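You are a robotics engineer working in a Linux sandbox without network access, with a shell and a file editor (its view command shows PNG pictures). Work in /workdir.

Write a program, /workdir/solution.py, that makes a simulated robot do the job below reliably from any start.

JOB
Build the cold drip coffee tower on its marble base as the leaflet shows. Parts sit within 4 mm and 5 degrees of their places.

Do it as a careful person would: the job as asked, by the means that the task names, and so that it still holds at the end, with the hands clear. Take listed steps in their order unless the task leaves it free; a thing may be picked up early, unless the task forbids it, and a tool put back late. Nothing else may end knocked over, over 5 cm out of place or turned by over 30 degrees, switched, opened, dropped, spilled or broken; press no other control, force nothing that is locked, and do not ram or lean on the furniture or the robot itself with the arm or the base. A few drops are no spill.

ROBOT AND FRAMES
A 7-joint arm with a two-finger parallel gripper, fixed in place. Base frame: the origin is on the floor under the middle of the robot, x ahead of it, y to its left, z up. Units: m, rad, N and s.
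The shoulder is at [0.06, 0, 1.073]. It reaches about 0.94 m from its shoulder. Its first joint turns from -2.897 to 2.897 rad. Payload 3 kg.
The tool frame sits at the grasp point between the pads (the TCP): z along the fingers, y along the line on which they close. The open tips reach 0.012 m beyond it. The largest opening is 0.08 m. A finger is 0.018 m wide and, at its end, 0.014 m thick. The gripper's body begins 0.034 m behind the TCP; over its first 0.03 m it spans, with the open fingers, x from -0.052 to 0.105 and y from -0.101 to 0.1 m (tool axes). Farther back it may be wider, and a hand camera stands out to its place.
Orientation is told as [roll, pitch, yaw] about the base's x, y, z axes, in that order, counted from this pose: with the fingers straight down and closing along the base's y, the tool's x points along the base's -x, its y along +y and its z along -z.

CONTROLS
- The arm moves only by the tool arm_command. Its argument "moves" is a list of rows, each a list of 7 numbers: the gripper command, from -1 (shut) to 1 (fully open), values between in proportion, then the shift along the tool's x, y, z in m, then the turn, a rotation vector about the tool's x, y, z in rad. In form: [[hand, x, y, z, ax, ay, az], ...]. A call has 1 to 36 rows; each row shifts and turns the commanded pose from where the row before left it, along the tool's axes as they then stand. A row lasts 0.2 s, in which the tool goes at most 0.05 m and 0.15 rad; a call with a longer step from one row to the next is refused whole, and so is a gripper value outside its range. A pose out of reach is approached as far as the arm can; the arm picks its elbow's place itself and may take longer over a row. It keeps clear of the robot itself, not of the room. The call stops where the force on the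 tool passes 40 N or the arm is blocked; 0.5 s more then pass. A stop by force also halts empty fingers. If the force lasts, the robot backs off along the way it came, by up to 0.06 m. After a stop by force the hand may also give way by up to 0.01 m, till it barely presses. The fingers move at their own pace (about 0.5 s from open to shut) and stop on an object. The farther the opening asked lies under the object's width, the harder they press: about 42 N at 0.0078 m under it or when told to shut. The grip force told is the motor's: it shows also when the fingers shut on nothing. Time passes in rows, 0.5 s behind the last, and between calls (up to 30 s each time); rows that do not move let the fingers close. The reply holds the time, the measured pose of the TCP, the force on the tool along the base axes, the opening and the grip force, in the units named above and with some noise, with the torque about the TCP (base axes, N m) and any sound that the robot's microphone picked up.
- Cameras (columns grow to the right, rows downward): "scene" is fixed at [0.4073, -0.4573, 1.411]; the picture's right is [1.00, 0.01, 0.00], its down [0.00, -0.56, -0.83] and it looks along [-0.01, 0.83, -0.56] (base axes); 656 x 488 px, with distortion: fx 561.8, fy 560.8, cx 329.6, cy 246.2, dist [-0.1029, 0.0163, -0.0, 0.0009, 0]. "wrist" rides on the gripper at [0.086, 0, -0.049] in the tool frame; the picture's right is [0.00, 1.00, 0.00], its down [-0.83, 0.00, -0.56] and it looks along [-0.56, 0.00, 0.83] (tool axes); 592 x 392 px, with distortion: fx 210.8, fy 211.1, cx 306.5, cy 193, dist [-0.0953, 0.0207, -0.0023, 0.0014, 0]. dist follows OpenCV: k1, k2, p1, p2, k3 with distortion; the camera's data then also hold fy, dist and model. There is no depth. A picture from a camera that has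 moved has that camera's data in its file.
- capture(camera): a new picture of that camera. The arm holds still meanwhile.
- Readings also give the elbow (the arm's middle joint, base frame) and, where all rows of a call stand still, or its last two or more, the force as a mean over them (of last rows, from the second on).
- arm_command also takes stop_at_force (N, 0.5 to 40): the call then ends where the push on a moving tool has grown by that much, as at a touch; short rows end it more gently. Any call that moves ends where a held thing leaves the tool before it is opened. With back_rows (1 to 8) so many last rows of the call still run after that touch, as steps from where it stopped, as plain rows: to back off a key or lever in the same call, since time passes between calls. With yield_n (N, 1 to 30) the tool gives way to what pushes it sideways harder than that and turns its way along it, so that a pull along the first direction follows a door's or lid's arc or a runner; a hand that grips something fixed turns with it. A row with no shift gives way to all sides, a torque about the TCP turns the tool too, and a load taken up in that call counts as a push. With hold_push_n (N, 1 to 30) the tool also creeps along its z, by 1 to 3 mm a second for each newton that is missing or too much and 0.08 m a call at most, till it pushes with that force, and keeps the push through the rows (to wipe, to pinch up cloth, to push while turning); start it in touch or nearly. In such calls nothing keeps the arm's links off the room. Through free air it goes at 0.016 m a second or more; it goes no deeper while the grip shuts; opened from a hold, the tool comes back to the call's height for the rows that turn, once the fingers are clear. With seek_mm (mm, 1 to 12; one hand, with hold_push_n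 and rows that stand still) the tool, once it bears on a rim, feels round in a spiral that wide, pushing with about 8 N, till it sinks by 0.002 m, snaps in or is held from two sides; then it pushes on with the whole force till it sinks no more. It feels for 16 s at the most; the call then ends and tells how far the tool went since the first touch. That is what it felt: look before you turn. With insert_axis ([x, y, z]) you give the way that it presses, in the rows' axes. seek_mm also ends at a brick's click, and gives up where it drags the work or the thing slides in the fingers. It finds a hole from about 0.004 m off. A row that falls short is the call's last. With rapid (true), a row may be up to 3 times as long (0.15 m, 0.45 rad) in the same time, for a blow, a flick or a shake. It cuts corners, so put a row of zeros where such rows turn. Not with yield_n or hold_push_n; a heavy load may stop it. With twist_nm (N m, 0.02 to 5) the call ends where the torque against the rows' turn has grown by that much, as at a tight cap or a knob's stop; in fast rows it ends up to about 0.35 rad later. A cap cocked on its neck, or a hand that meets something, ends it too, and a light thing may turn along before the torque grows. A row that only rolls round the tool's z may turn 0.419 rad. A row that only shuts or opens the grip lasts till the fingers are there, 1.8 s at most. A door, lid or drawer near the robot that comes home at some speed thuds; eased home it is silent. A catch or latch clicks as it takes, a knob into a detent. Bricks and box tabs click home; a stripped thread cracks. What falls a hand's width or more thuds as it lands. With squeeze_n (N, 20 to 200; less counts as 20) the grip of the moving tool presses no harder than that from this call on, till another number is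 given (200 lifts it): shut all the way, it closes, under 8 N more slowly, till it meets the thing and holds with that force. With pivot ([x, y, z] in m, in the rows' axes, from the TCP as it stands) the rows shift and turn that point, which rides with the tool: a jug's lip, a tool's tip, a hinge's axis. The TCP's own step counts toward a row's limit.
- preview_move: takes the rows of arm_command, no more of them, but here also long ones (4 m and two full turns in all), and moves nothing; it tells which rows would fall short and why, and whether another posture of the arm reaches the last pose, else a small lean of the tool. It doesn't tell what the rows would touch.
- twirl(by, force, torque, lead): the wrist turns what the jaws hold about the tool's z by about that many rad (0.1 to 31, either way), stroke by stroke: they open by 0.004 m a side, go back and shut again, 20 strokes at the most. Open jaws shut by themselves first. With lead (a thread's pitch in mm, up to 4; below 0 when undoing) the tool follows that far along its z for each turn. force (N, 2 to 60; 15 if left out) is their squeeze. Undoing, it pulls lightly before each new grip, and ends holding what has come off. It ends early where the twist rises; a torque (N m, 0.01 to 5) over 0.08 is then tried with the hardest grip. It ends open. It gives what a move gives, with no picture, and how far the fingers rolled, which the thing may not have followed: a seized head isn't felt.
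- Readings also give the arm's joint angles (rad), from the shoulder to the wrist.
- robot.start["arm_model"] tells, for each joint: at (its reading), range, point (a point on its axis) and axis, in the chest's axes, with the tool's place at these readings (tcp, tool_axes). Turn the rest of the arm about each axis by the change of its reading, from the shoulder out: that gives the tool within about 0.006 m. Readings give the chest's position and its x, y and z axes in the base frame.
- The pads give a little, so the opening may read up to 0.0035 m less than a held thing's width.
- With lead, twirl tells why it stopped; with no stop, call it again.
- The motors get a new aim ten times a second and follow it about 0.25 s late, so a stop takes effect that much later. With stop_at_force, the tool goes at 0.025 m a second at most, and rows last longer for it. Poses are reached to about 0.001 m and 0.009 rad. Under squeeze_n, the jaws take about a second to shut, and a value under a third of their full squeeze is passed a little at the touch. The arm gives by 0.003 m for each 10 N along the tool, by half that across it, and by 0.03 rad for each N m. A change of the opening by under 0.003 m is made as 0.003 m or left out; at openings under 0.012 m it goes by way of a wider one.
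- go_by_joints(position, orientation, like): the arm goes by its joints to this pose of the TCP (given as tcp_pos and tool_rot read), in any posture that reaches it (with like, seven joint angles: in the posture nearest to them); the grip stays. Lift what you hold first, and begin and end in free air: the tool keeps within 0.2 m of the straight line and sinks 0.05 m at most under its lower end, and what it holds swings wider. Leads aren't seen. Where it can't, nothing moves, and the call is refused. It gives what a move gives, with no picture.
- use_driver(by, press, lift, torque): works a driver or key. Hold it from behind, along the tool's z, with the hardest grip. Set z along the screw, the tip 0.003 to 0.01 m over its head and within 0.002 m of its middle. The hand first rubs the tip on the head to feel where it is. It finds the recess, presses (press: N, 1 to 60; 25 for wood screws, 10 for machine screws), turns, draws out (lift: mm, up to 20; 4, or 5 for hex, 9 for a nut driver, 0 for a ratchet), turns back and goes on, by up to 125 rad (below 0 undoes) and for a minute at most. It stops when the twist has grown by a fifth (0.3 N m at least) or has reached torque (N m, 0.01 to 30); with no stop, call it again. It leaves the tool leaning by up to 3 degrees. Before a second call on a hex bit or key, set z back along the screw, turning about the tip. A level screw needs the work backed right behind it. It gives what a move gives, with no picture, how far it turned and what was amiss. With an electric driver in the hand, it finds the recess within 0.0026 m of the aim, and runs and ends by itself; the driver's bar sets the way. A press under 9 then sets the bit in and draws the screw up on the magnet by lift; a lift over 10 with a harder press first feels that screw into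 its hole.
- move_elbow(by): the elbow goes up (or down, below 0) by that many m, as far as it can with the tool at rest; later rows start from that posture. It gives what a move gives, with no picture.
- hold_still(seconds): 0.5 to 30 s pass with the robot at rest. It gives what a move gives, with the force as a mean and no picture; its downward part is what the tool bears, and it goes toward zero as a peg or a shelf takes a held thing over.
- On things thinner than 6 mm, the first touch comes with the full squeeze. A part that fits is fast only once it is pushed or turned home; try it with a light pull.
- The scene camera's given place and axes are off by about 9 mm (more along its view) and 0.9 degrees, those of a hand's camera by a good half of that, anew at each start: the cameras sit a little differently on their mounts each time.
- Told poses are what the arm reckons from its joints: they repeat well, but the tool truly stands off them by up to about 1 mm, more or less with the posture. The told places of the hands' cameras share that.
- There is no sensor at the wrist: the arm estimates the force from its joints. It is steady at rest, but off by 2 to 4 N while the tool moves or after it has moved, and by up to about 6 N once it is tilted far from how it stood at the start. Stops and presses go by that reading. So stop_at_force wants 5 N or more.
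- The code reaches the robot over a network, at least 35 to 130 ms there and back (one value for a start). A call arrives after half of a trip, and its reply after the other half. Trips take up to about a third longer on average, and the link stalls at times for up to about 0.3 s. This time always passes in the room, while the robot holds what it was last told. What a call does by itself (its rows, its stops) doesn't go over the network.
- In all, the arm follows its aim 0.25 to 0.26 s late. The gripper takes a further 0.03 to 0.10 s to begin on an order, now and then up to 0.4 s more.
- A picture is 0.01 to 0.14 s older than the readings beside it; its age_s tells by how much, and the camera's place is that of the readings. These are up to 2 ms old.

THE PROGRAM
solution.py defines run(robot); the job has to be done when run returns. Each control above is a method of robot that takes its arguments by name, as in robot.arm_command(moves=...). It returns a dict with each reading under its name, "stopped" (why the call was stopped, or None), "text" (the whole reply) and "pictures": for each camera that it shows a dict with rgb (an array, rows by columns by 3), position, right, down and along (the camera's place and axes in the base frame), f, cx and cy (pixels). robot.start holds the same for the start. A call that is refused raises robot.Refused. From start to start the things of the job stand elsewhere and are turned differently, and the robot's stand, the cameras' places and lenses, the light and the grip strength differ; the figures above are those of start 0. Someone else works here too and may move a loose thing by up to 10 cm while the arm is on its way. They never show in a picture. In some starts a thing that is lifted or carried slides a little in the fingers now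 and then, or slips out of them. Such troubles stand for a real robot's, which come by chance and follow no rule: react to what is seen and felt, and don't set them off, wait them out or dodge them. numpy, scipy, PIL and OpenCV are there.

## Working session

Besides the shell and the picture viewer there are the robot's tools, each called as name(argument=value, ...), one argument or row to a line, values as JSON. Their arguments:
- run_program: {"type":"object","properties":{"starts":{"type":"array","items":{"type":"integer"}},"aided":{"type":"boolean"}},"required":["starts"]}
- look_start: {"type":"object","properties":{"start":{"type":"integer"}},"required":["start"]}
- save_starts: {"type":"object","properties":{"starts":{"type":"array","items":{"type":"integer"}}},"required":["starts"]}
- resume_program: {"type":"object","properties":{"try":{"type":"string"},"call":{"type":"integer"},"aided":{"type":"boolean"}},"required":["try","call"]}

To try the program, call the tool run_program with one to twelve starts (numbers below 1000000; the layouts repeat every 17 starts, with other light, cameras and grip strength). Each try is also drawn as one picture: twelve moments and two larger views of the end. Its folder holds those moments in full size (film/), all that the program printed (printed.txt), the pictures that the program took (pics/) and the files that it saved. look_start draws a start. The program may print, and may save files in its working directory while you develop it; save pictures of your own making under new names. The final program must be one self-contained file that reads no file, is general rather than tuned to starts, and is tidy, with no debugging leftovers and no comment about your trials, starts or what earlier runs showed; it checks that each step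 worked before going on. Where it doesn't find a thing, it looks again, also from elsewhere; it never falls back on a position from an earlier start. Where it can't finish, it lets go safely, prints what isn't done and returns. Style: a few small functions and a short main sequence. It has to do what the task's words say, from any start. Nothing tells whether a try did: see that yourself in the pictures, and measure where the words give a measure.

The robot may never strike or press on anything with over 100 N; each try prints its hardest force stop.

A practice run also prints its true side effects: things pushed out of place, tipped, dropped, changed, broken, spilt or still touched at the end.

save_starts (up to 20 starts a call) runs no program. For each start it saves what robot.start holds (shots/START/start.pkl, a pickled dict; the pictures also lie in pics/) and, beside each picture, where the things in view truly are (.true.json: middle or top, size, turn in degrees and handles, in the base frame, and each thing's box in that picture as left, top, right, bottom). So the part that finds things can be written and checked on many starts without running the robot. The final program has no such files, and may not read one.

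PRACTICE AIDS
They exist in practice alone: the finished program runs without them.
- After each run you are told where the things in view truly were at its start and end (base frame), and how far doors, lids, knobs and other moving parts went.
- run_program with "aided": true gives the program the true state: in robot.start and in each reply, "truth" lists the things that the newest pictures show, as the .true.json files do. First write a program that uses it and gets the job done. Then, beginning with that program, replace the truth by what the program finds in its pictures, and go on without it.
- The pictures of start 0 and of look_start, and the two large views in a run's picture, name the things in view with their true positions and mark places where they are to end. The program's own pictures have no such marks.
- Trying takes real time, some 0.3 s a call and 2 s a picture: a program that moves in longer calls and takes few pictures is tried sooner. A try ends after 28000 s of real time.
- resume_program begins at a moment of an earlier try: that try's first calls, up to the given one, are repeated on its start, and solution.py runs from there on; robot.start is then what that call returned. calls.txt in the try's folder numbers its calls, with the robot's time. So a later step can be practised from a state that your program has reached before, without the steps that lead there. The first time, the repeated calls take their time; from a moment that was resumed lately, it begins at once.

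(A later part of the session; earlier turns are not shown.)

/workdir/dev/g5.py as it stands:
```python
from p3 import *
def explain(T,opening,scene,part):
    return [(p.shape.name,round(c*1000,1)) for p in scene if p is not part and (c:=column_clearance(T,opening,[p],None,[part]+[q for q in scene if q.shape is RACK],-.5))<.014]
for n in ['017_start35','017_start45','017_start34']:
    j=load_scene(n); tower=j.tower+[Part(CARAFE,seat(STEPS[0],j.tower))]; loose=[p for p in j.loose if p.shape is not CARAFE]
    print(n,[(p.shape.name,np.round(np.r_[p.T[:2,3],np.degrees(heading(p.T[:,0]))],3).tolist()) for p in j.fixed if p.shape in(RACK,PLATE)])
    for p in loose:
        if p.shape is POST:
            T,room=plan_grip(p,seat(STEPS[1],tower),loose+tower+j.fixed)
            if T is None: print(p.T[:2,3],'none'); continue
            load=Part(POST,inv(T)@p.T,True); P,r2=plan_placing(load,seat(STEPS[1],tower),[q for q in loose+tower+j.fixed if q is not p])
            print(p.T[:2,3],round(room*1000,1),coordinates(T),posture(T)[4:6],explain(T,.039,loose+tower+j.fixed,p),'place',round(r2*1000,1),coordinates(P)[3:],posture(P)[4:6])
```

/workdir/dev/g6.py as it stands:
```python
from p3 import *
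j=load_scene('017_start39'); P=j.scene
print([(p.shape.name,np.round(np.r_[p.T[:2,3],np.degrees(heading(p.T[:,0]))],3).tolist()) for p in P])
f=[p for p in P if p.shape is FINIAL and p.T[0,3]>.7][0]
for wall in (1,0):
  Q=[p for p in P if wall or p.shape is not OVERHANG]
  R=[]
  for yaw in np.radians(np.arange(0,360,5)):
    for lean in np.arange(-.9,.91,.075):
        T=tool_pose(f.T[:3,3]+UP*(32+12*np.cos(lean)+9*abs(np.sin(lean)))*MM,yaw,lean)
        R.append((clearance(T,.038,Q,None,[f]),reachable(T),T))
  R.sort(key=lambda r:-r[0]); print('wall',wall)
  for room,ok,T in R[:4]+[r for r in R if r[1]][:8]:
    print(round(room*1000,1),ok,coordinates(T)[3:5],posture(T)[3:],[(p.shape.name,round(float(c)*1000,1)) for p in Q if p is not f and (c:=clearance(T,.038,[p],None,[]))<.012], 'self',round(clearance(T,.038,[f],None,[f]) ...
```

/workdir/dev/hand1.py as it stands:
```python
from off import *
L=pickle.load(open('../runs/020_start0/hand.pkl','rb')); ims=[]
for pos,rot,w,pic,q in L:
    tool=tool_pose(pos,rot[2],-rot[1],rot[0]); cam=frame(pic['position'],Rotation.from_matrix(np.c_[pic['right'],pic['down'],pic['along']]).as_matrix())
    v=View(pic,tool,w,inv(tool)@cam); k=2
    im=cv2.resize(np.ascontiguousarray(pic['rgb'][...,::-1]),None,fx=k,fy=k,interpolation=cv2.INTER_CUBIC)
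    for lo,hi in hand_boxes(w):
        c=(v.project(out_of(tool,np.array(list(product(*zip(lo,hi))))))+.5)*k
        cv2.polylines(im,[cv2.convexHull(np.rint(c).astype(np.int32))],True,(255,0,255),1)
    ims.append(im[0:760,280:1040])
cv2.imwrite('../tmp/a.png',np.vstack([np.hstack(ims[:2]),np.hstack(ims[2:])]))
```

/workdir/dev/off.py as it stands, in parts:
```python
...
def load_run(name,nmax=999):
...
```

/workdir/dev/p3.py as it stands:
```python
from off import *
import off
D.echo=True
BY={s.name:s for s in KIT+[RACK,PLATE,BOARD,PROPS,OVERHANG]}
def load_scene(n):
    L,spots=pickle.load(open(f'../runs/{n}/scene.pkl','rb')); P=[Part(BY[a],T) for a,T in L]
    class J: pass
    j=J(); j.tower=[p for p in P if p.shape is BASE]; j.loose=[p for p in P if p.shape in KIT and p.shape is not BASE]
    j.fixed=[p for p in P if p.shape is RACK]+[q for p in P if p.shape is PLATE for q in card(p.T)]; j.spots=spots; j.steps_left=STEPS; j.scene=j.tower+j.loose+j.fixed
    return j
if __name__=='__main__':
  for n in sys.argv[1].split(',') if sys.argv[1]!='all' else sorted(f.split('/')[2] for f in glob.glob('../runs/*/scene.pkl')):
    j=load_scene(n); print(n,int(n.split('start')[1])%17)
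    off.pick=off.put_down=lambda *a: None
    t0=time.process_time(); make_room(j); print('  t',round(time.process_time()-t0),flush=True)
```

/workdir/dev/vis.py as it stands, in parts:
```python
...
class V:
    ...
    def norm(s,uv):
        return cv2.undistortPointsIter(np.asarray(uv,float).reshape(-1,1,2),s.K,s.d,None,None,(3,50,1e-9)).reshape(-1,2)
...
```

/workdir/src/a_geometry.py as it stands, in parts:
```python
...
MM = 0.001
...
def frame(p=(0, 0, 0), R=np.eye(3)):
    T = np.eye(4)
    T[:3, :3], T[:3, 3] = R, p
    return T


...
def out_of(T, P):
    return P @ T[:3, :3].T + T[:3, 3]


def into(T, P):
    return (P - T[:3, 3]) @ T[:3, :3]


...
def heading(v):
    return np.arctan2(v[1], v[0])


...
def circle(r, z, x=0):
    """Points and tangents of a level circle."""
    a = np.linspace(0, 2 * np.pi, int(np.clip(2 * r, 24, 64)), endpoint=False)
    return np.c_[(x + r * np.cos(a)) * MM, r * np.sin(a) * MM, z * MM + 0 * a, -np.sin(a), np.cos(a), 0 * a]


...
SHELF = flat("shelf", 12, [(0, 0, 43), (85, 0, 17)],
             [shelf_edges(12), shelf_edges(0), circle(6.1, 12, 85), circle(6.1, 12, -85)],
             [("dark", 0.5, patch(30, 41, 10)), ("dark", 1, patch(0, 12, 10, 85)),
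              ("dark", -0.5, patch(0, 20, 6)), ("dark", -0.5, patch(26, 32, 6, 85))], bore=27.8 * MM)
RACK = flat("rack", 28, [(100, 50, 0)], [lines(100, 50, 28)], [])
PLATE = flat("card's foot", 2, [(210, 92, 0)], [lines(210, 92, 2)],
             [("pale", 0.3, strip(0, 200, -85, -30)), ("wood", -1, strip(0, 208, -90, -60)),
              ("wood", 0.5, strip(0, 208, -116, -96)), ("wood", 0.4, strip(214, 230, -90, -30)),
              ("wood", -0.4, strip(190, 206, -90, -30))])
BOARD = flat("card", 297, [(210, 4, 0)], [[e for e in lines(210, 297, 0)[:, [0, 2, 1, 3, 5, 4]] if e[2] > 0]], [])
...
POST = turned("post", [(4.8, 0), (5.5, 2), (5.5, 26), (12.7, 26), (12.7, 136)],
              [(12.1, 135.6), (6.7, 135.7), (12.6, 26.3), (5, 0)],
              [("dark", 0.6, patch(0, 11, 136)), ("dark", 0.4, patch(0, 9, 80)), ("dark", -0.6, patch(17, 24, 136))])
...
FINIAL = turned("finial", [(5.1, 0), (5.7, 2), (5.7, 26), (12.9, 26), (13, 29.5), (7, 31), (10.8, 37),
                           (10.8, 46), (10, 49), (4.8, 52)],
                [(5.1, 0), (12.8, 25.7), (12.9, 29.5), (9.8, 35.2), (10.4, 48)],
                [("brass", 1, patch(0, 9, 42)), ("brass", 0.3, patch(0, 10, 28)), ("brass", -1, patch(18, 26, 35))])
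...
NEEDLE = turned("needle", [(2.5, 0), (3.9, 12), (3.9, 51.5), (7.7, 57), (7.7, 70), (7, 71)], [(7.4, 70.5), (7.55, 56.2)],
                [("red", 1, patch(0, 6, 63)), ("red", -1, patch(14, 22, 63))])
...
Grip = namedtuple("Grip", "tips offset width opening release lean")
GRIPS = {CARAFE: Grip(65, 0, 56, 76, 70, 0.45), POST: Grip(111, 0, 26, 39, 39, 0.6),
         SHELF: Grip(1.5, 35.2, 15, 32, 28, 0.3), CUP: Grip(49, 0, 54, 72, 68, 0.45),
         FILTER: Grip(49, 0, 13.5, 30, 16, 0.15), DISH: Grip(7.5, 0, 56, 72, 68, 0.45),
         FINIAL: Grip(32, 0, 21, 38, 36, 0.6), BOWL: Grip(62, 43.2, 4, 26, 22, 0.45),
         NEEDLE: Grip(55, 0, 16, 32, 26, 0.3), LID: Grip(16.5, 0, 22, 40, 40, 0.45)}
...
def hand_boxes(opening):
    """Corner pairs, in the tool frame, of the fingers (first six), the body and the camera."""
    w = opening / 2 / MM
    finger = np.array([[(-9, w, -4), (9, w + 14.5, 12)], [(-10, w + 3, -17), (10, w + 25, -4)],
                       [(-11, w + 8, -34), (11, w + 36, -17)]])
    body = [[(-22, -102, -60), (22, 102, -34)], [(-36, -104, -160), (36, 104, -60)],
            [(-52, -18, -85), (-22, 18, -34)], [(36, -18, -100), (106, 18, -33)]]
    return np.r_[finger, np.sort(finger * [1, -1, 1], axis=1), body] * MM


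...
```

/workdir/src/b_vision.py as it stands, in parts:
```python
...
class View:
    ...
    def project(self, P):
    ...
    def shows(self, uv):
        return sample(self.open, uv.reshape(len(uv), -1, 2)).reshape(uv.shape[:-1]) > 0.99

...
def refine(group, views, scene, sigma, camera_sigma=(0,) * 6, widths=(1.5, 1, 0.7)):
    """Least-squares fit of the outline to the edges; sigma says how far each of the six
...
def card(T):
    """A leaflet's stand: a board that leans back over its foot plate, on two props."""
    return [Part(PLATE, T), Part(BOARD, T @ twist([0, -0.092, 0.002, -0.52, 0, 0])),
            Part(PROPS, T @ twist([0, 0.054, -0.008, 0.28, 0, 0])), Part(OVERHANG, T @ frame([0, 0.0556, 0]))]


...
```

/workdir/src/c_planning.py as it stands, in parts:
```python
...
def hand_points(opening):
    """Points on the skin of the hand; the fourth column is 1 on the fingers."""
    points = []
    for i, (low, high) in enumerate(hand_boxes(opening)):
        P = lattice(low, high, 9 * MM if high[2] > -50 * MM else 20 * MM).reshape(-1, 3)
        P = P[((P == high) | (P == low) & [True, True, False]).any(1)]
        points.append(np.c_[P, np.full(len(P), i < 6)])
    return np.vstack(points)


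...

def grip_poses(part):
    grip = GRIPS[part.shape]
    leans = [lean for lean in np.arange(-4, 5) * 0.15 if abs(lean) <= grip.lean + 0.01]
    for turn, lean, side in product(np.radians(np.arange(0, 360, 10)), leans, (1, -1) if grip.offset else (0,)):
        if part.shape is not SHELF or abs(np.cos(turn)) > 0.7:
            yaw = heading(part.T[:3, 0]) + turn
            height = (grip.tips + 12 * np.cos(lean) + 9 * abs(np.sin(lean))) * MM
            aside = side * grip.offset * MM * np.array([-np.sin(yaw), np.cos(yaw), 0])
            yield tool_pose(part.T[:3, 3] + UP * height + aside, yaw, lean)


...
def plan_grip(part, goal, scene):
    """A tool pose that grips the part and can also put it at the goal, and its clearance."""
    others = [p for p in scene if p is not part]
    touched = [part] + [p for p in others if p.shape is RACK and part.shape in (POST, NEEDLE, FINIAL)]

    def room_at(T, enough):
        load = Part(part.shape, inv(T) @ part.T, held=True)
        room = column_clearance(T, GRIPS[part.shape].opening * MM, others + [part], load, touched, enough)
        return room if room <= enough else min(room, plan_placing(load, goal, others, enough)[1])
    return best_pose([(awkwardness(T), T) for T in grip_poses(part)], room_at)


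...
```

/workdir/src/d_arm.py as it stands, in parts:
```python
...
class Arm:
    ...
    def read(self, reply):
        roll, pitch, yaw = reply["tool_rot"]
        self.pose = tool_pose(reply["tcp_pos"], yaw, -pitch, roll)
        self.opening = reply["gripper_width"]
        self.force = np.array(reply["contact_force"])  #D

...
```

View /workdir/tmp/a.png

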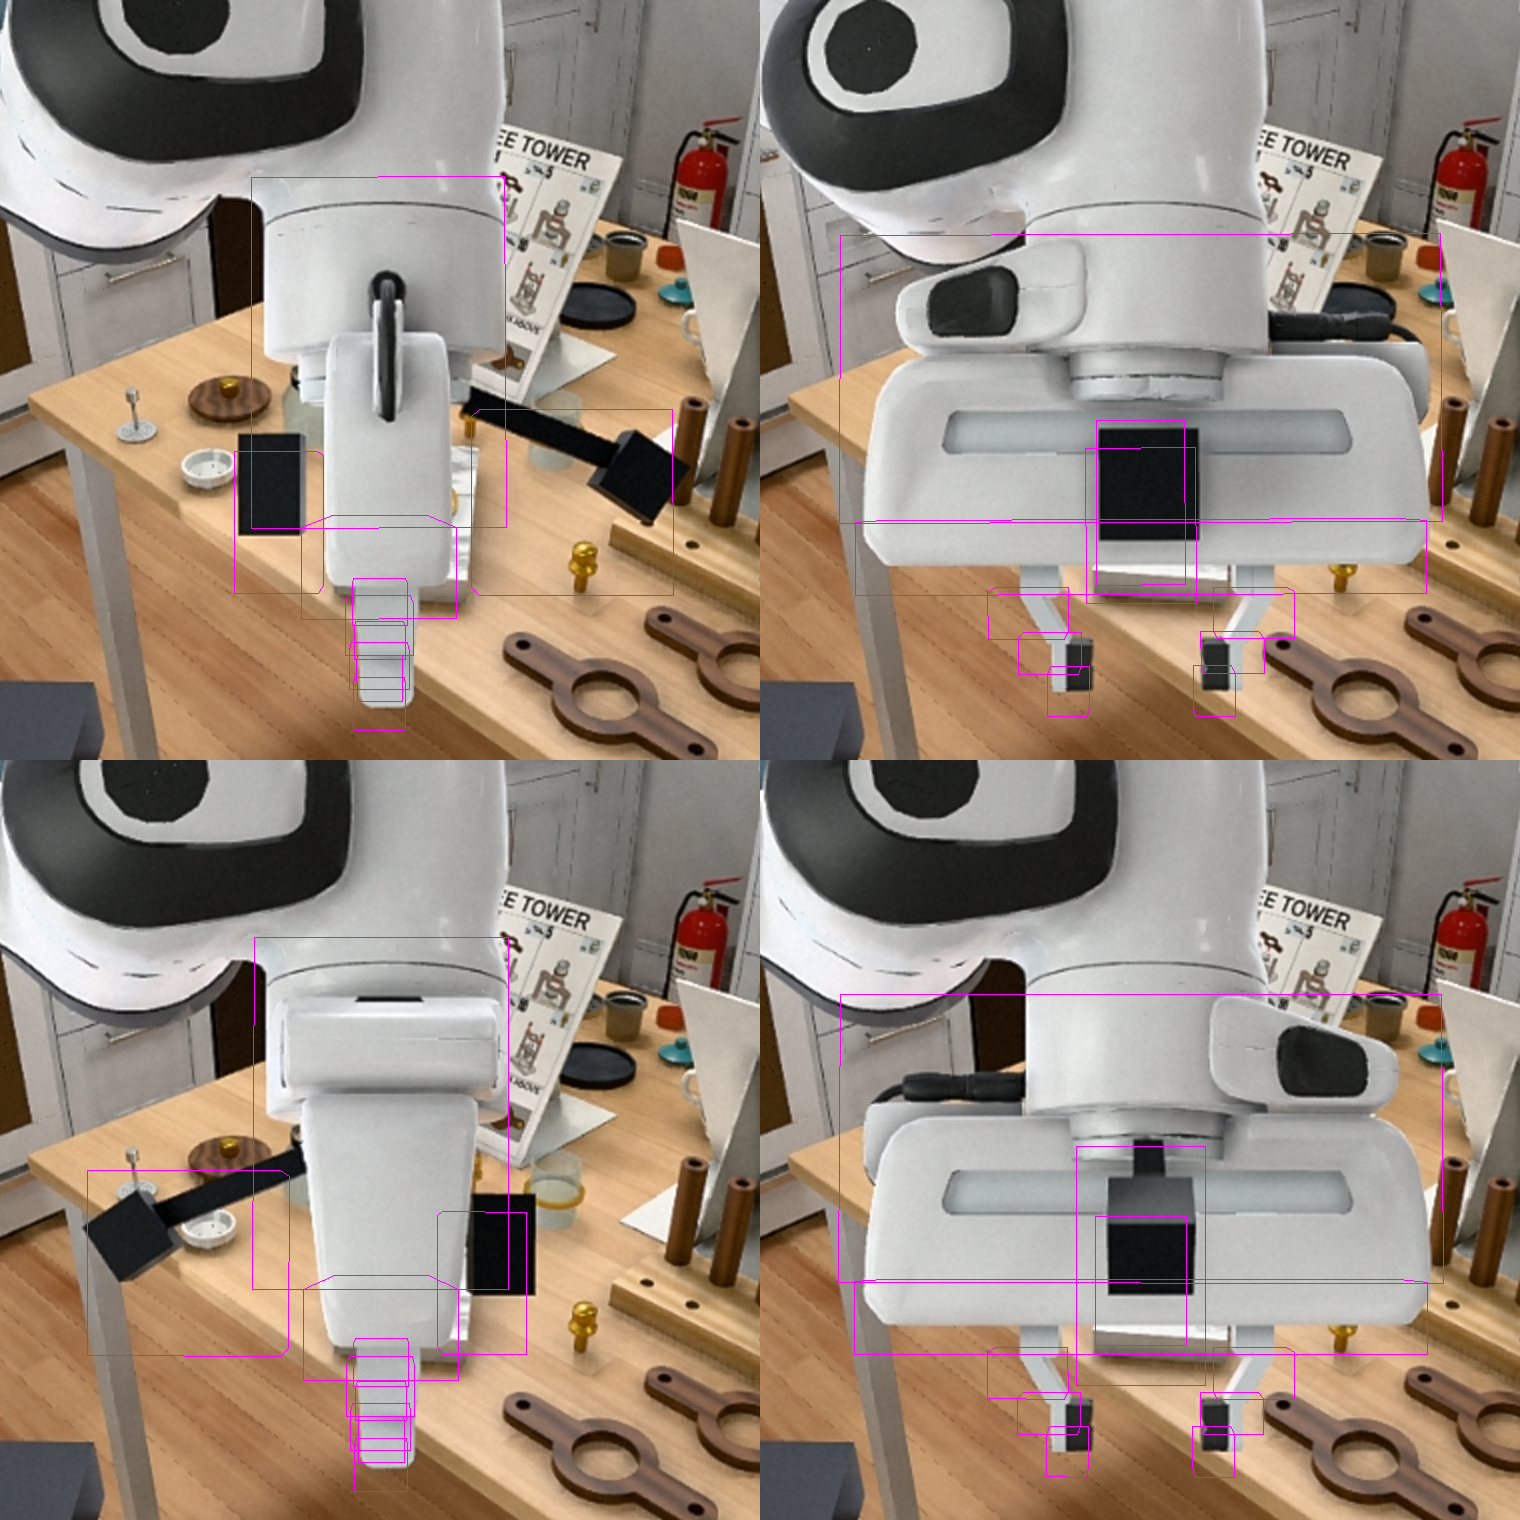

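```bash
cd /workdir; python3 - <<'E'
p='src/a_geometry.py'; s=open(p).read()
a=s.index('    finger = np.array([[(-9, w'); b=s.index('    return np.r_[finger')
s=s[:a]+'''    finger = np.array([[(-9, w, -4), (9, w + 14.5, 12)], [(-10, w + 3, -17), (10, w + 23, -4)],
                       [(-11, w + 8, -34), (11, w + 30, -17)]])
    body = [[(-21, -101, -60), (21, 101, -34)], [(-26, -103, -114), (26, 103, -60)],
            [(-33, -98, -156), (33, 98, -114)], [(-45, -32, -160), (45, 32, -110)],
            [(-53, -17, -84), (-21, 17, -45)], [(26, -8, -102), (80, 8, -68)], [(76, -15, -87), (109, 15, -48)]]
'''+s[b:]
open(p,'w').write(s)
p='src/c_planning.py'; s=open(p).read()
s=s.replace('9 * MM if high[2] > -50 * MM else 20 * MM','9 * MM if high[2] > -50 * MM else 15 * MM')
open(p,'w').write(s)
E
cd dev; sed -i 's/v=View(pic,tool,w,inv(tool)@cam); k=2/cam=cam@frame([-.0018,.0093,0]); v=View(pic,tool,w,inv(tool)@cam); k=2/' hand1.py; OMP_NUM_THREADS=1 timeout 100 python3 hand1.py; OMP_NUM_THREADS=1 timeout 300 python3 g6.py | tail -n +2 | head -14;  OMP_NUM_THREADS=1 timeout 300 python3 g5.py | sed 's/np.float64//g'
```

```text
wall 1
5.6 True [-1.8351 -0.    ] [1.2743 0.     0.871  1.8351] [('card', 6.8), ("card's top edge", 6.2), ('card', 5.6)] self 26.0
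4.7 False [ 3.0518 -0.9   ] [ 1.4406 -2.7187  0.1413 -0.3733] [("card's top edge", 7.0), ('card', 4.7)] self 20.7
4.0 False [ 3.0518 -0.825 ] [ 1.6829 -2.8745  0.3067 -0.1812] [("card's top edge", 4.1), ('card', 4.0)] self 21.2
1.5 False [ 2.9646 -0.9   ] [ 1.4911 -2.5155  0.1972 -0.525 ] [('card', 1.5)] self 20.7
5.6 True [-1.8351 -0.    ] [1.2743 0.     0.871  1.8351] [('card', 6.8), ("card's top edge", 6.2), ('card', 5.6)] self 26.0
0.4 True [-1.7478 -0.    ] [1.2743 0.     0.871  1.7478] [('card', 6.8), ("card's top edge", 6.2), ('card', 0.4)] self 26.0
-1.2 True [-0.2643  0.375 ] [ 1.617  -0.3247  0.2926  0.5488] [("card's top edge", 4.0), ('card', -1.2)] self 24.4
-1.2 True [ 2.8773 -0.375 ] [ 1.617  -0.3247  0.2926 -2.5928] [("card's top edge", 4.0), ('card', -1.2)] self 24.4
-1.2 True [ 2.8773 -0.3   ] [ 1.5731 -0.2015  0.3955 -2.7027] [("card's top edge", 1.1), ('card', -1.2)] self 24.8
-1.2 True [-0.2643  0.3   ] [ 1.5731 -0.2015  0.3955  0.4389] [("card's top edge", 1.1), ('card', -1.2)] self 24.8
-1.2 True [ 2.8773 -0.45  ] [ 1.6367 -0.5155  0.2094 -2.4205] [("card's top edge", 7.0), ('card', -1.2)] self 24.0
-1.2 True [-0.2643  0.45  ] [ 1.6367 -0.5155  0.2094  0.7211] [("card's top edge", 7.0), ('card', -1.2)] self 24.0
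wall 0
017_start35 [('rack', [0.611, 0.366, -44.804]), ("card's foot", [0.729, 0.473, 134.929]), ("card's foot", [0.346, 0.854, -45.042])]
[0.6835 0.3323] 4.5 [0.7065 0.4897 0.8661 0.9203 0.3   ] [0.4132 0.6423] [('post', (5.6)), ('card', (12.8)), ("card's top edge", (4.5))] place 16.6 [0.0969 0.3   ] [0.1221 0.2166]
[0.6478 0.3676] 2.4 [0.6933 0.5589 0.8663 0.8444 0.3   ] [0.4201 0.5862] [('post', (2.4)), ('post', (5.6)), ('card', (13.6)), ("card's top edge", (5.3))] place 16.6 [0.0969 0.3   ] [0.1221 0.2166]
[0.5769 0.4381] 5.1 [ 0.6775  0.7031  0.8673 -0.5603  0.45  ] [-0.7418  0.3414] [('post', (5.1)), ("card's top edge", (8.8))] place 14.9 [0.7077 0.45  ] [0.9337 0.353 ]
[0.6124 0.4031] 2.4 [ 0.6838  0.6304  0.8665 -0.4725  0.3   ] [-0.3294  0.4317] [('post', (5.8)), ('post', (2.4)), ('card', (13.0)), ("card's top edge", (4.8))] place 18.5 [0.1841 0.3   ] [0.2224 0.2289]
017_start45 [('rack', [0.535, 0.367, -45.043]), ("card's foot", [0.274, 0.853, -44.945]), ("card's foot", [0.657, 0.474, 134.991]), ("card's foot", [0.944, 0.988, 135.091])]
[0.6073 0.3334] 5.9 [0.6409 0.5471 0.8672 0.8773 0.3   ] [0.4858 0.517 ] [('post', (5.9)), ("card's top edge", (6.6))] place 22.9 [-0.1263  0.3   ] [-0.1468  0.2397]
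[0.5013 0.4395] 5.3 [ 0.6229  0.7834  0.8674 -0.6548  0.3   ] [-0.4782  0.4018] [('post', (6.3)), ('card', (13.2)), ("card's top edge", (5.3))] place 25.3 [-0.039  0.3  ] [-0.0464  0.2325]
[0.5718 0.3686] 2.5 [ 0.6307  0.6242  0.8665 -0.4475  0.15  ] [-0.1324  0.5183] [('post', (6.7)), ('post', (4.1)), ('card', (6.9)), ("card's top edge", (2.5))] place 23.6 [-0.039  0.15 ] [-0.0131  0.4634]
[0.5364 0.4041] 3.1 [ 0.6247  0.7034  0.8667 -0.5179  0.15  ] [-0.1517  0.5177] [('post', (3.9)), ('post', (6.3)), ('card', (7.4)), ("card's top edge", (3.1))] place 23.6 [-0.039  0.15 ] [-0.0131  0.4634]
017_start34 [('rack', [0.727, 0.377, -43.955]), ("card's foot", [0.476, 0.878, -45.145]), ("card's foot", [0.869, 0.473, 134.899])]
[0.692  0.4488] 7.7 [ 0.7752  0.6175  0.8664 -0.4516  0.15  ] [-0.0899  0.8372] [('post', (7.7)), ("card's top edge", (10.0))] place 29.2 [0.0185 0.15  ] [0.0057 0.5155]
[0.8002 0.3448] 5.1 [ 0.8165  0.436   0.8662 -0.2668  0.15  ] [-0.0487  0.9817] [('post', (5.1)), ('card', (11.4)), ("card's top edge", (7.0))] place 29.2 [0.0185 0.15  ] [0.0057 0.5155]
[0.764  0.3792] 4.8 [ 0.7996  0.4941  0.8663 -0.331   0.15  ] [-0.0631  0.9096] [('post', (7.5)), ('post', (4.8)), ('card', (12.2)), ("card's top edge", (7.9))] place 29.2 [0.0185 0.15  ] [0.0057 0.5155]
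[0.7284 0.4145] 5.1 [ 0.7865  0.5551  0.8662 -0.3824  0.15  ] [-0.075  0.866] [('post', (5.1)), ('post', (6.9)), ('card', (13.3)), ("card's top edge", (8.9))] place 29.2 [0.0185 0.15  ] [0.0057 0.5155]
```

View /workdir/tmp/a.png

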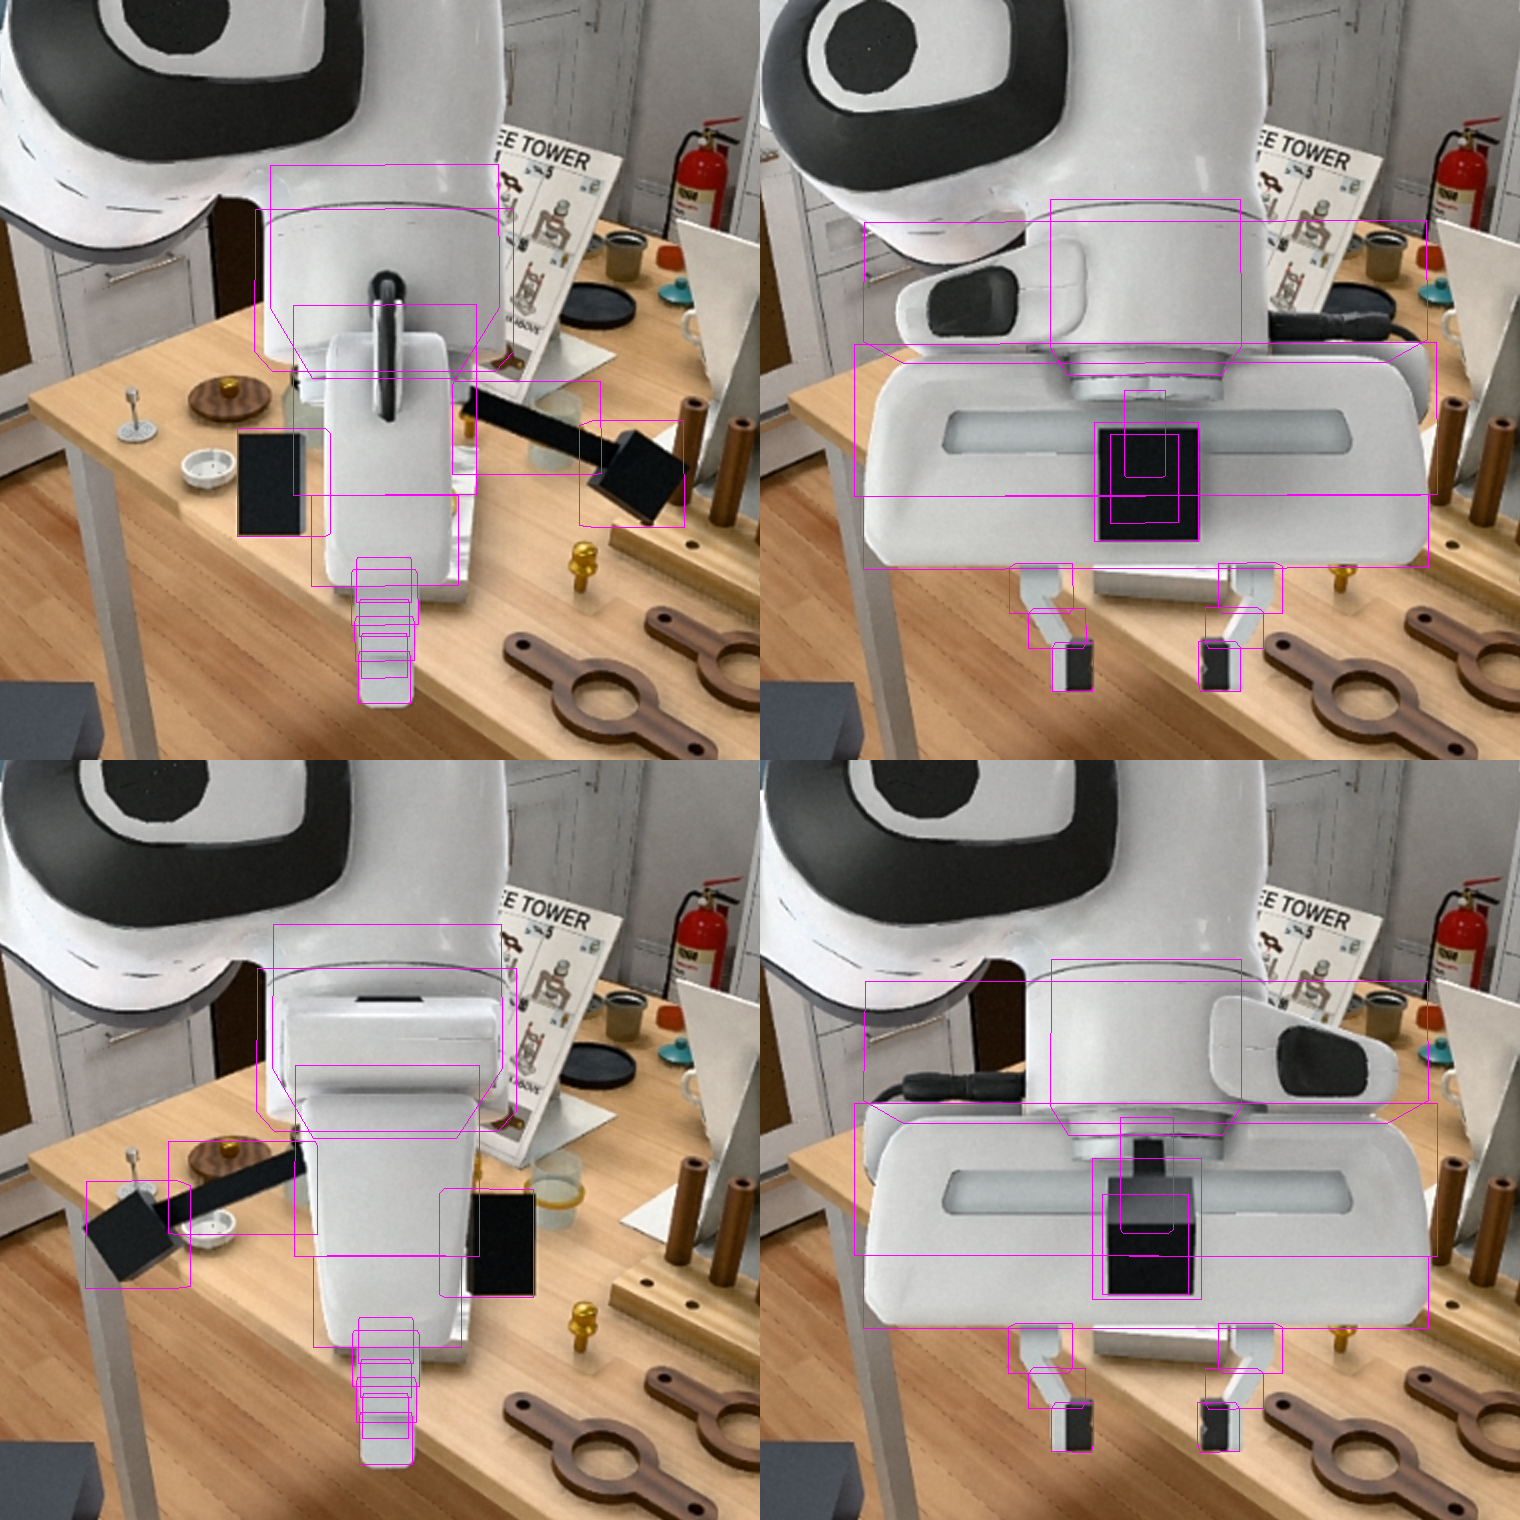

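```bash
cd /workdir/dev; cat > g7.py <<'E'
from p3 import *
ims=[]
for n in ['017_start39','017_start35','017_start45','017_start34','017_start41','017_start37']:
    j=load_scene(n); job,V,C=load_run(n,15); L=list(V.values())
    tr=[t for v in L for t in v.truth if 'leaflet' in t['name']]
    for p in j.fixed:
        if p.shape is PLATE:
            c=card(p.T); t=min(tr,key=lambda t:norm(p.T[:2,3]-t['centre'][:2]))
            s=refine(c[1:2],L,j.loose,np.array([.003,.004,.004,.03,0,.01]),widths=(4,3,2,1,.7,.7))
            ends=into(p.T,out_of(c[1].T,np.array([[0,0,0],[0,0,.297]])))*1000
            print(n,t['name'][:8],'truth in plate',into(p.T,np.array(t['centre']))*1000,t.get('size'),round(s,2),'foot',ends[0].round(1),'top',ends[1].round(1))
            if n=='017_start39':
                for v in sorted(L,key=lambda v:-v.shows(v.project(out_of(c[1].T,BOARD.edges[:,:3]))).sum())[:2]:
                    im=cv2.resize(np.ascontiguousarray(v.raw[...,::-1]),None,fx=2,fy=2,interpolation=cv2.INTER_CUBIC)
                    for q,col in ((card(p.T)[1],(255,0,255)),(c[1],(0,255,0)),(p,(255,0,0))):
                        for u in (v.project(out_of(q.T,q.shape.edges[:,:3]))+.5)*2-.5: cv2.circle(im,(int(u[0]),int(u[1])),1,col,-1)
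                    ims.append(im[:600])
cv2.imwrite('../tmp/a.png',cv2.resize(np.vstack([np.hstack(ims[:2]),np.hstack(ims[2:4])]),None,fx=.8,fy=.8,interpolation=cv2.INTER_AREA))
E
OMP_NUM_THREADS=1 timeout 400 python3 g7.py
```

```text
Traceback (most recent call last):
  File "/workdir/dev/g7.py", line 8, in <module>
    c=card(p.T); t=min(tr,key=lambda t:norm(p.T[:2,3]-t['centre'][:2]))
                   ~~~^^^^^^^^^^^^^^^^^^^^^^^^^^^^^^^^^^^^^^^^^^^^^^^^^
ValueError: min() iterable argument is empty
```

View /workdir/tmp/a.png

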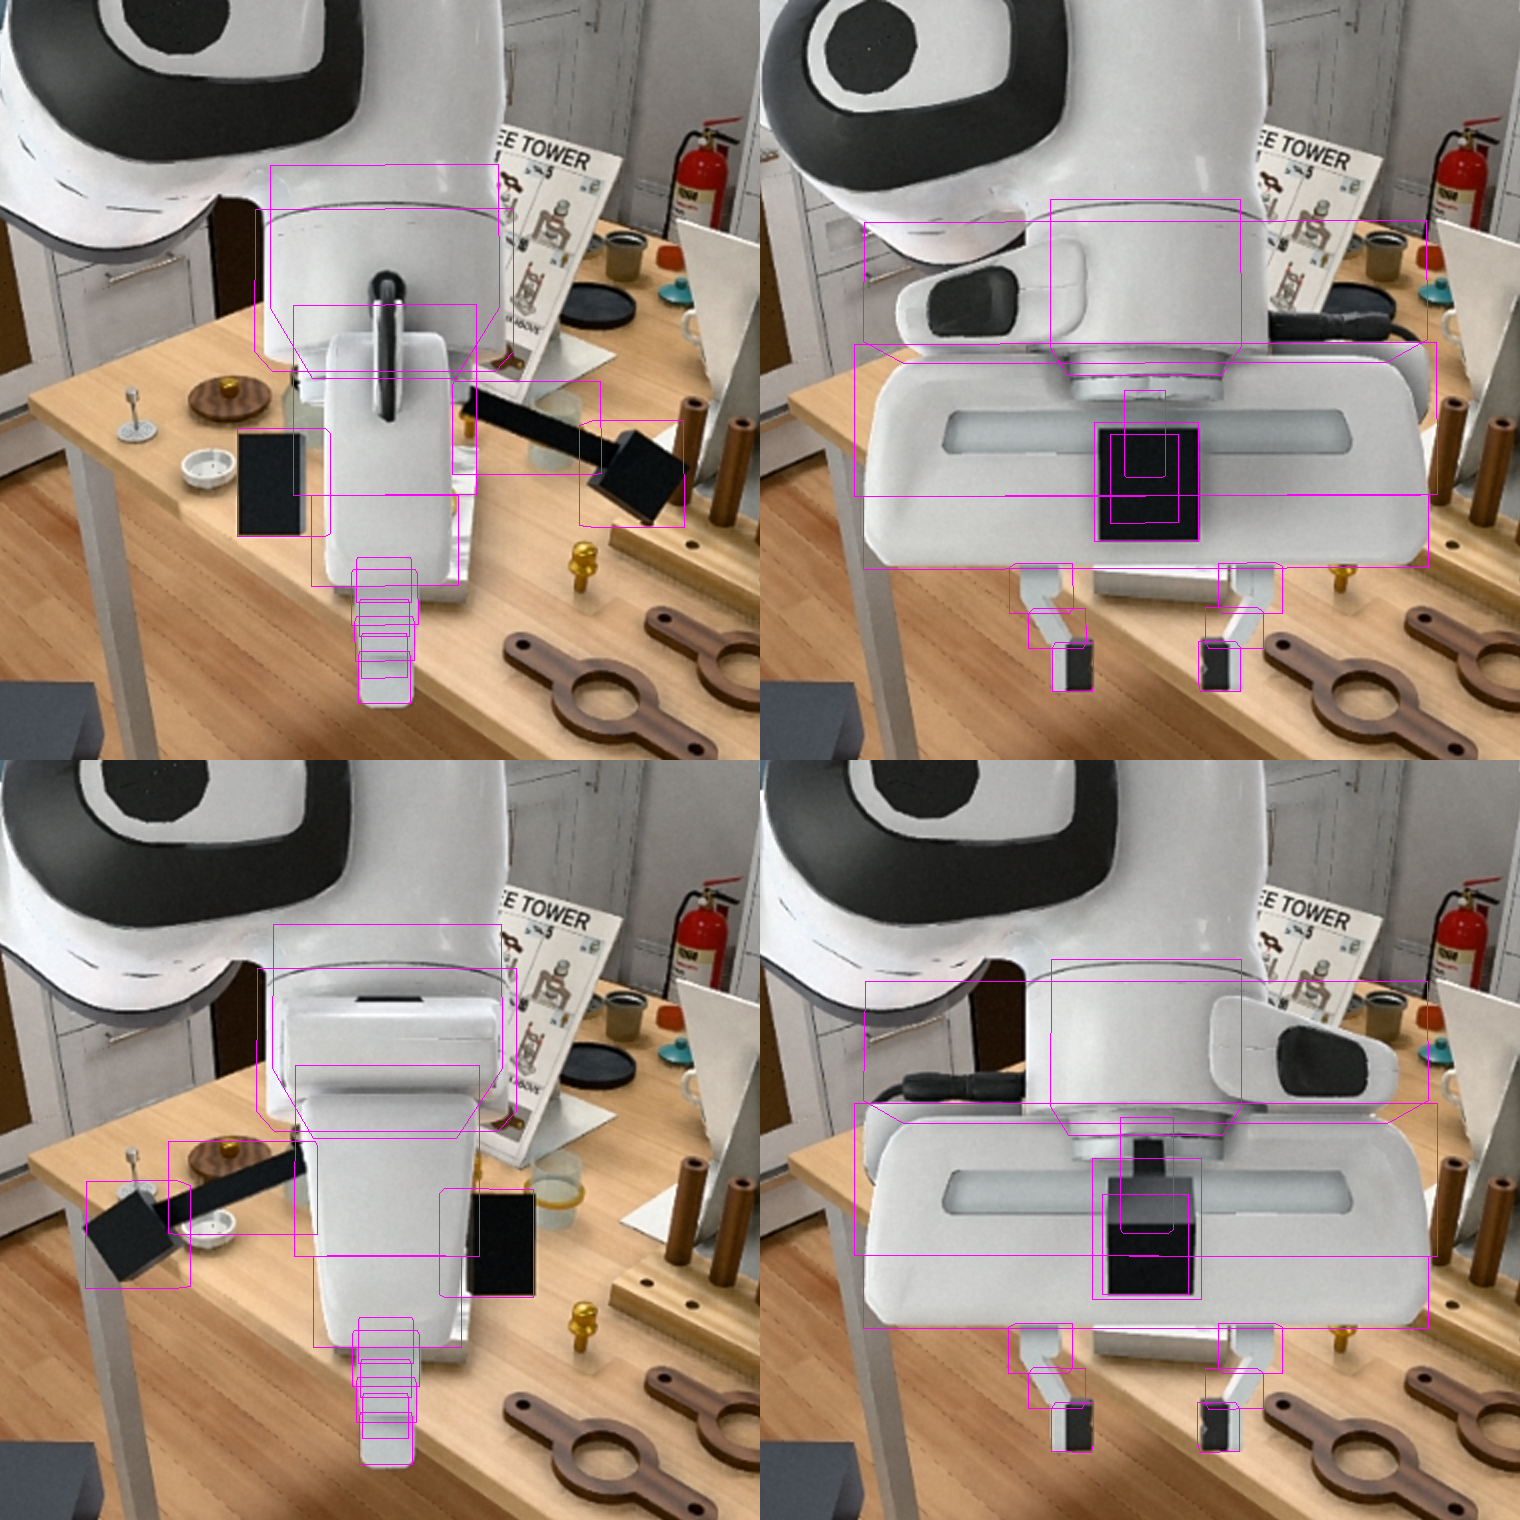

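```bash
cd /workdir/dev; sed -i "s/; t=min(tr,key=.*$//; s/print(n,t\['name'\].*round(s,2),/print(n,np.round(p.T[:2,3],3),round(s,2),/" g7.py; OMP_NUM_THREADS=1 timeout 400 python3 g7.py
```

```text
017_start39 [ 0.85  -0.081] 0.66 foot [  1.8 -99.3   4.1] top [  1.8  49.7 261. ]
017_start39 [0.847 0.445] 0.68 foot [ -0.7 -92.6   2.3] top [ -0.7  56.6 259.1]
017_start35 [0.729 0.473] 0.6 foot [  -0.3 -101.     9.2] top [ -0.3  52.9 263.2]
017_start35 [0.346 0.854] 0.63 foot [ -0.3 -92.8   2.4] top [ -0.3  54.7 260.2]
017_start45 [0.274 0.853] 0.75 foot [ -1.2 -92.1   2. ] top [ -1.2  55.9 259.5]
017_start45 [0.657 0.474] 0.68 foot [ -0.2 -99.9   9. ] top [ -0.2  53.2 263.4]
017_start45 [0.944 0.988] 0.37 foot [  0.1 -92.    2.1] top [  0.1  55.1 260.1]
017_start34 [0.476 0.878] 0.71 foot [ -0.5 -93.    2.6] top [ -0.5  56.2 259.4]
017_start34 [0.869 0.473] 0.66 foot [   0.4 -101.3    3.1] top [  0.4  47.3 260.3]
017_start41 [0.238 0.877] 0.73 foot [ -1.8 -91.8   1.9] top [ -1.8  56.7 259.1]
017_start41 [0.622 0.508] 0.54 foot [  0.1 -99.7   8.2] top [  0.1  52.7 263.1]
017_start37 [0.296 0.827] 0.67 foot [ -0.6 -92.2   2.1] top [ -0.6  56.2 259.4]
017_start37 [0.693 0.437] 0.62 foot [  -0.2 -100.     8.6] top [ -0.2  52.8 263.3]
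```

View /workdir/tmp/a.png

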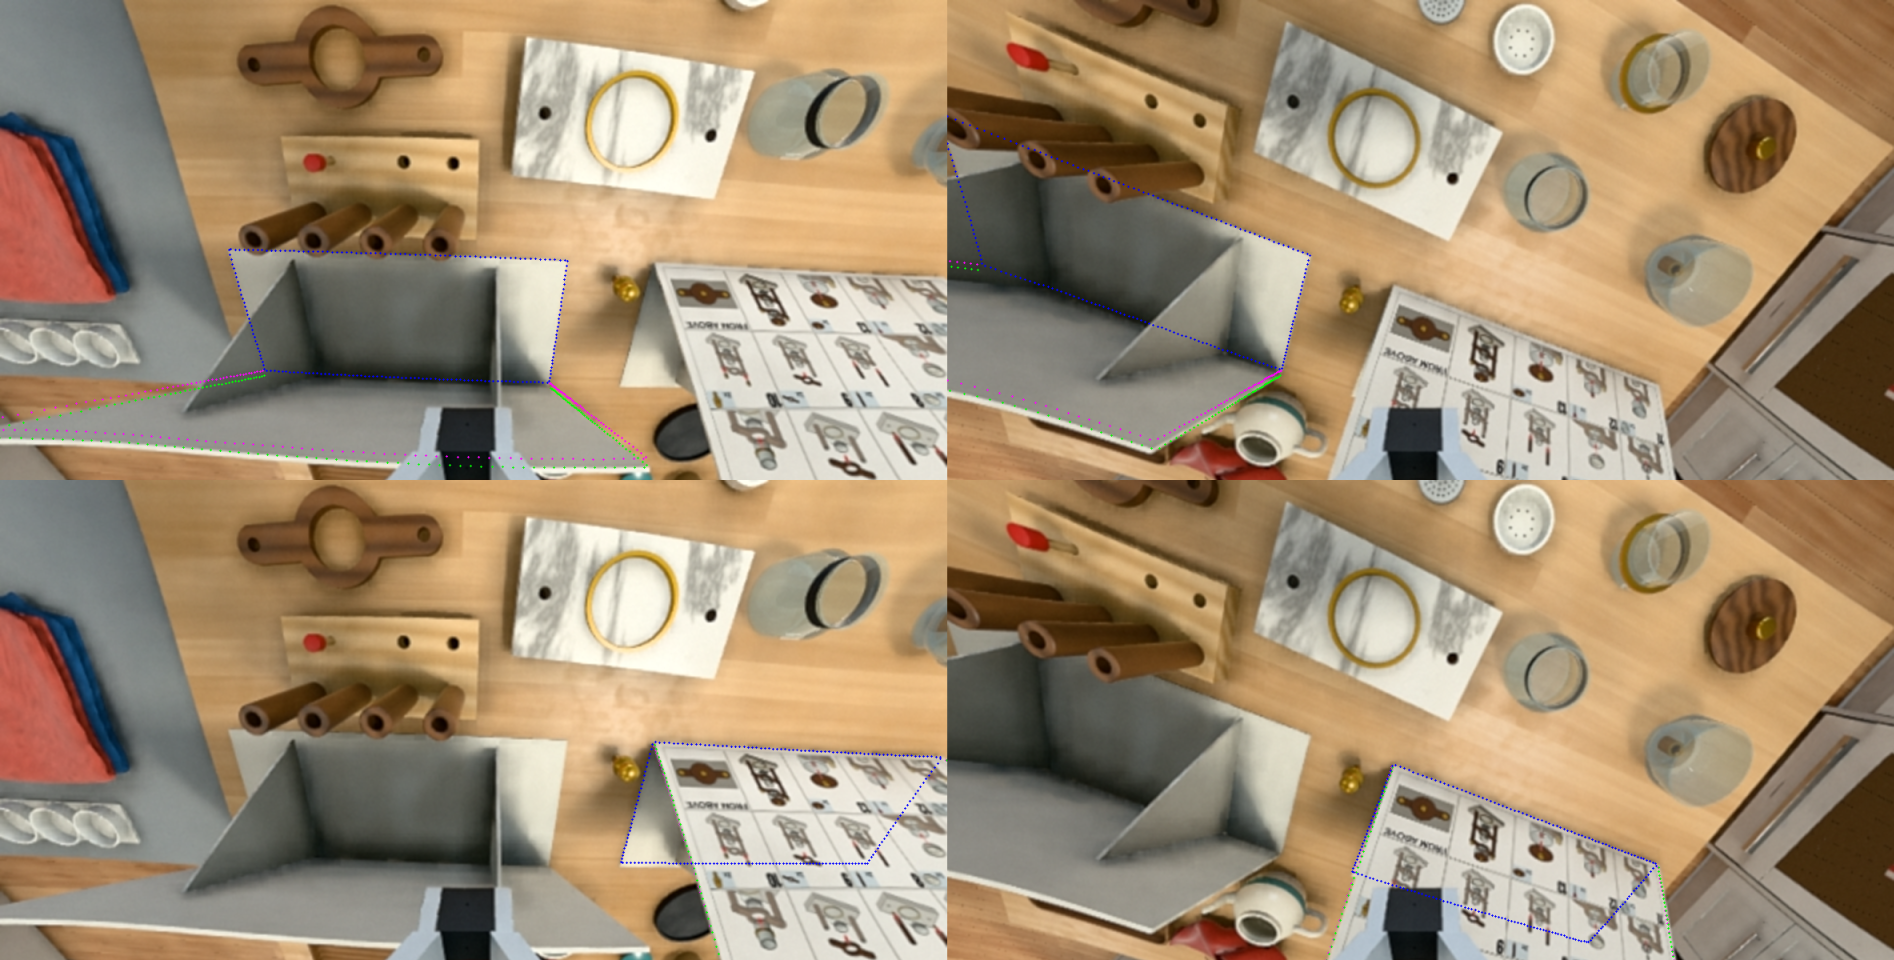

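```bash
cd /workdir; python3 - <<'E'
p='src/b_vision.py'; s=open(p).read()
s=s.replace('frame([0, 0.0556, 0])','frame([0, 0.051, 0])')
open(p,'w').write(s)
p='src/a_geometry.py'; s=open(p).read()
s=s.replace('POST: Grip(111, 0, 26, 39, 39, 0.6)','POST: Grip(111, 0, 26, 37, 37, 0.6)')
open(p,'w').write(s)
p='src/c_planning.py'; s=open(p).read()
s=s.replace('''def grip_poses(part):
    grip = GRIPS[part.shape]''','''def grip_poses(part, rack):
    """Grips all round the part; some are square to the rack, as the narrow gaps are."""
    grip = GRIPS[part.shape]''')
s=s.replace('''            yaw = heading(part.T[:3, 0]) + turn''','''            yaw = heading((part if part.shape is SHELF else rack).T[:, 0]) + turn''')
s=s.replace('''    others = [p for p in scene if p is not part]
    touched = [part] + [p for p in others if p.shape is RACK and part.shape in (POST, NEEDLE, FINIAL)]
''','''    others, rack = [p for p in scene if p is not part], next(p for p in scene if p.shape is RACK)
    touched = [part, rack] if part.shape in (POST, NEEDLE, FINIAL) else [part]
''')
s=s.replace('for T in grip_poses(part)], room_at)','for T in grip_poses(part, rack)], room_at)')
open(p,'w').write(s)
E
cd dev; OMP_NUM_THREADS=1 timeout 560 python3 p3.py all | grep -v spot
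```

```text
015_start13 13
-1 rooms ((car 29) (pos 11) (pos 11) (she 35) (cup 23) (fil 27) (dis 35) (pos 11) (pos 21) (she 20) (fin 25) (fin 12) (bow 23) (nee 20) (lid 30))
  t 6
015_start14 14
-1 rooms ((car 29) (pos 8) (pos 8) (she 35) (cup 23) (fil 27) (dis 35) (pos 8) (pos 21) (she 33) (fin 16) (fin 23) (bow 20) (nee 20) (lid 30))
  t 7
017_start34 0
-1 rooms ((car 29) (pos 10) (pos 11) (she 35) (cup 23) (fil 27) (dis 35) (pos 11) (pos 21) (she 20) (fin 15) (fin -1000) (bow 23) (nee 20) (lid 30))
-1 STEP 0 finial ASIDE 13.8 [1.25 -0.00]
  t 41
017_start35 1
-1 rooms ((car 26) (pos 7) (pos 7) (she 33) (cup 23) (fil 27) (dis 26) (pos 7) (pos 20) (she 26) (fin 22) (fin 16) (bow 15) (nee 20) (lid 30))
  t 8
017_start36 2
-1 rooms ((car 29) (pos 11) (pos 11) (she 33) (cup 21) (fil 27) (dis 35) (pos 11) (pos 21) (she 18) (fin 16) (fin 16) (bow 15) (nee 20) (lid 30))
  t 7
017_start37 3
-1 rooms ((car 29) (pos 11) (pos 11) (she 26) (cup 23) (fil 27) (dis 35) (pos 12) (pos 20) (she 19) (fin 26) (fin 25) (bow 19) (nee 20) (lid 30))
  t 7
017_start38 4
-1 rooms ((car 16) (pos 11) (pos 8) (she 33) (cup 23) (fil 20) (dis 35) (pos 8) (pos 21) (she 22) (fin 15) (fin 10) (bow 23) (nee 20) (lid 30))
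  t 8
017_start39 5
-1 rooms ((car 29) (pos 11) (pos 11) (she 33) (cup 23) (fil 24) (dis 22) (pos 12) (pos 21) (she 21) (fin 25) (fin -1000) (bow 15) (nee 20) (lid 30))
-1 STEP 0 finial ASIDE 5.66 [-1.83 -0.00]
  t 48
017_start40 6
-1 rooms ((car 29) (pos 13) (pos 9) (she 17) (cup 23) (fil 25) (dis 35) (pos 12) (pos 18) (she 14) (fin 26) (fin 26) (bow 15) (nee 20) (lid 28))
  t 7
017_start41 7
-1 rooms ((car 22) (pos 8) (pos 8) (she 33) (cup 23) (fil 27) (dis 18) (pos 8) (pos 21) (she 15) (fin 14) (fin -1000) (bow 22) (nee 20) (lid 28))
-1 STEP 0 finial ASIDE 15.6 [-0.02 -0.00]
  t 54
017_start42 8
-1 rooms ((car 29) (pos 12) (pos 11) (she 35) (cup 18) (fil 22) (dis 17) (pos 11) (pos 20) (she 35) (fin 23) (fin 22) (bow 23) (nee 20) (lid 30))
  t 6
017_start43 9
-1 rooms ((car 22) (pos 9) (pos 11) (she 30) (cup 22) (fil 27) (dis 35) (pos 8) (pos 21) (she 23) (fin 26) (fin 19) (bow 23) (nee 20) (lid 30))
  t 7
017_start44 10
-1 rooms ((car 29) (pos 12) (pos 11) (she 33) (cup 21) (fil 27) (dis 19) (pos 12) (pos 20) (she 15) (fin 26) (fin -1000) (bow 23) (nee 20) (lid 30))
-1 STEP 0 finial ASIDE 19.5 [-0.00 -0.00]
  t 53
017_start45 11
-1 rooms ((car 20) (pos 7) (pos 7) (she 33) (cup 23) (fil 25) (dis 35) (pos 7) (pos 21) (she 22) (fin 24) (fin 23) (bow 23) (nee 20) (lid 30))
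  t 8
```

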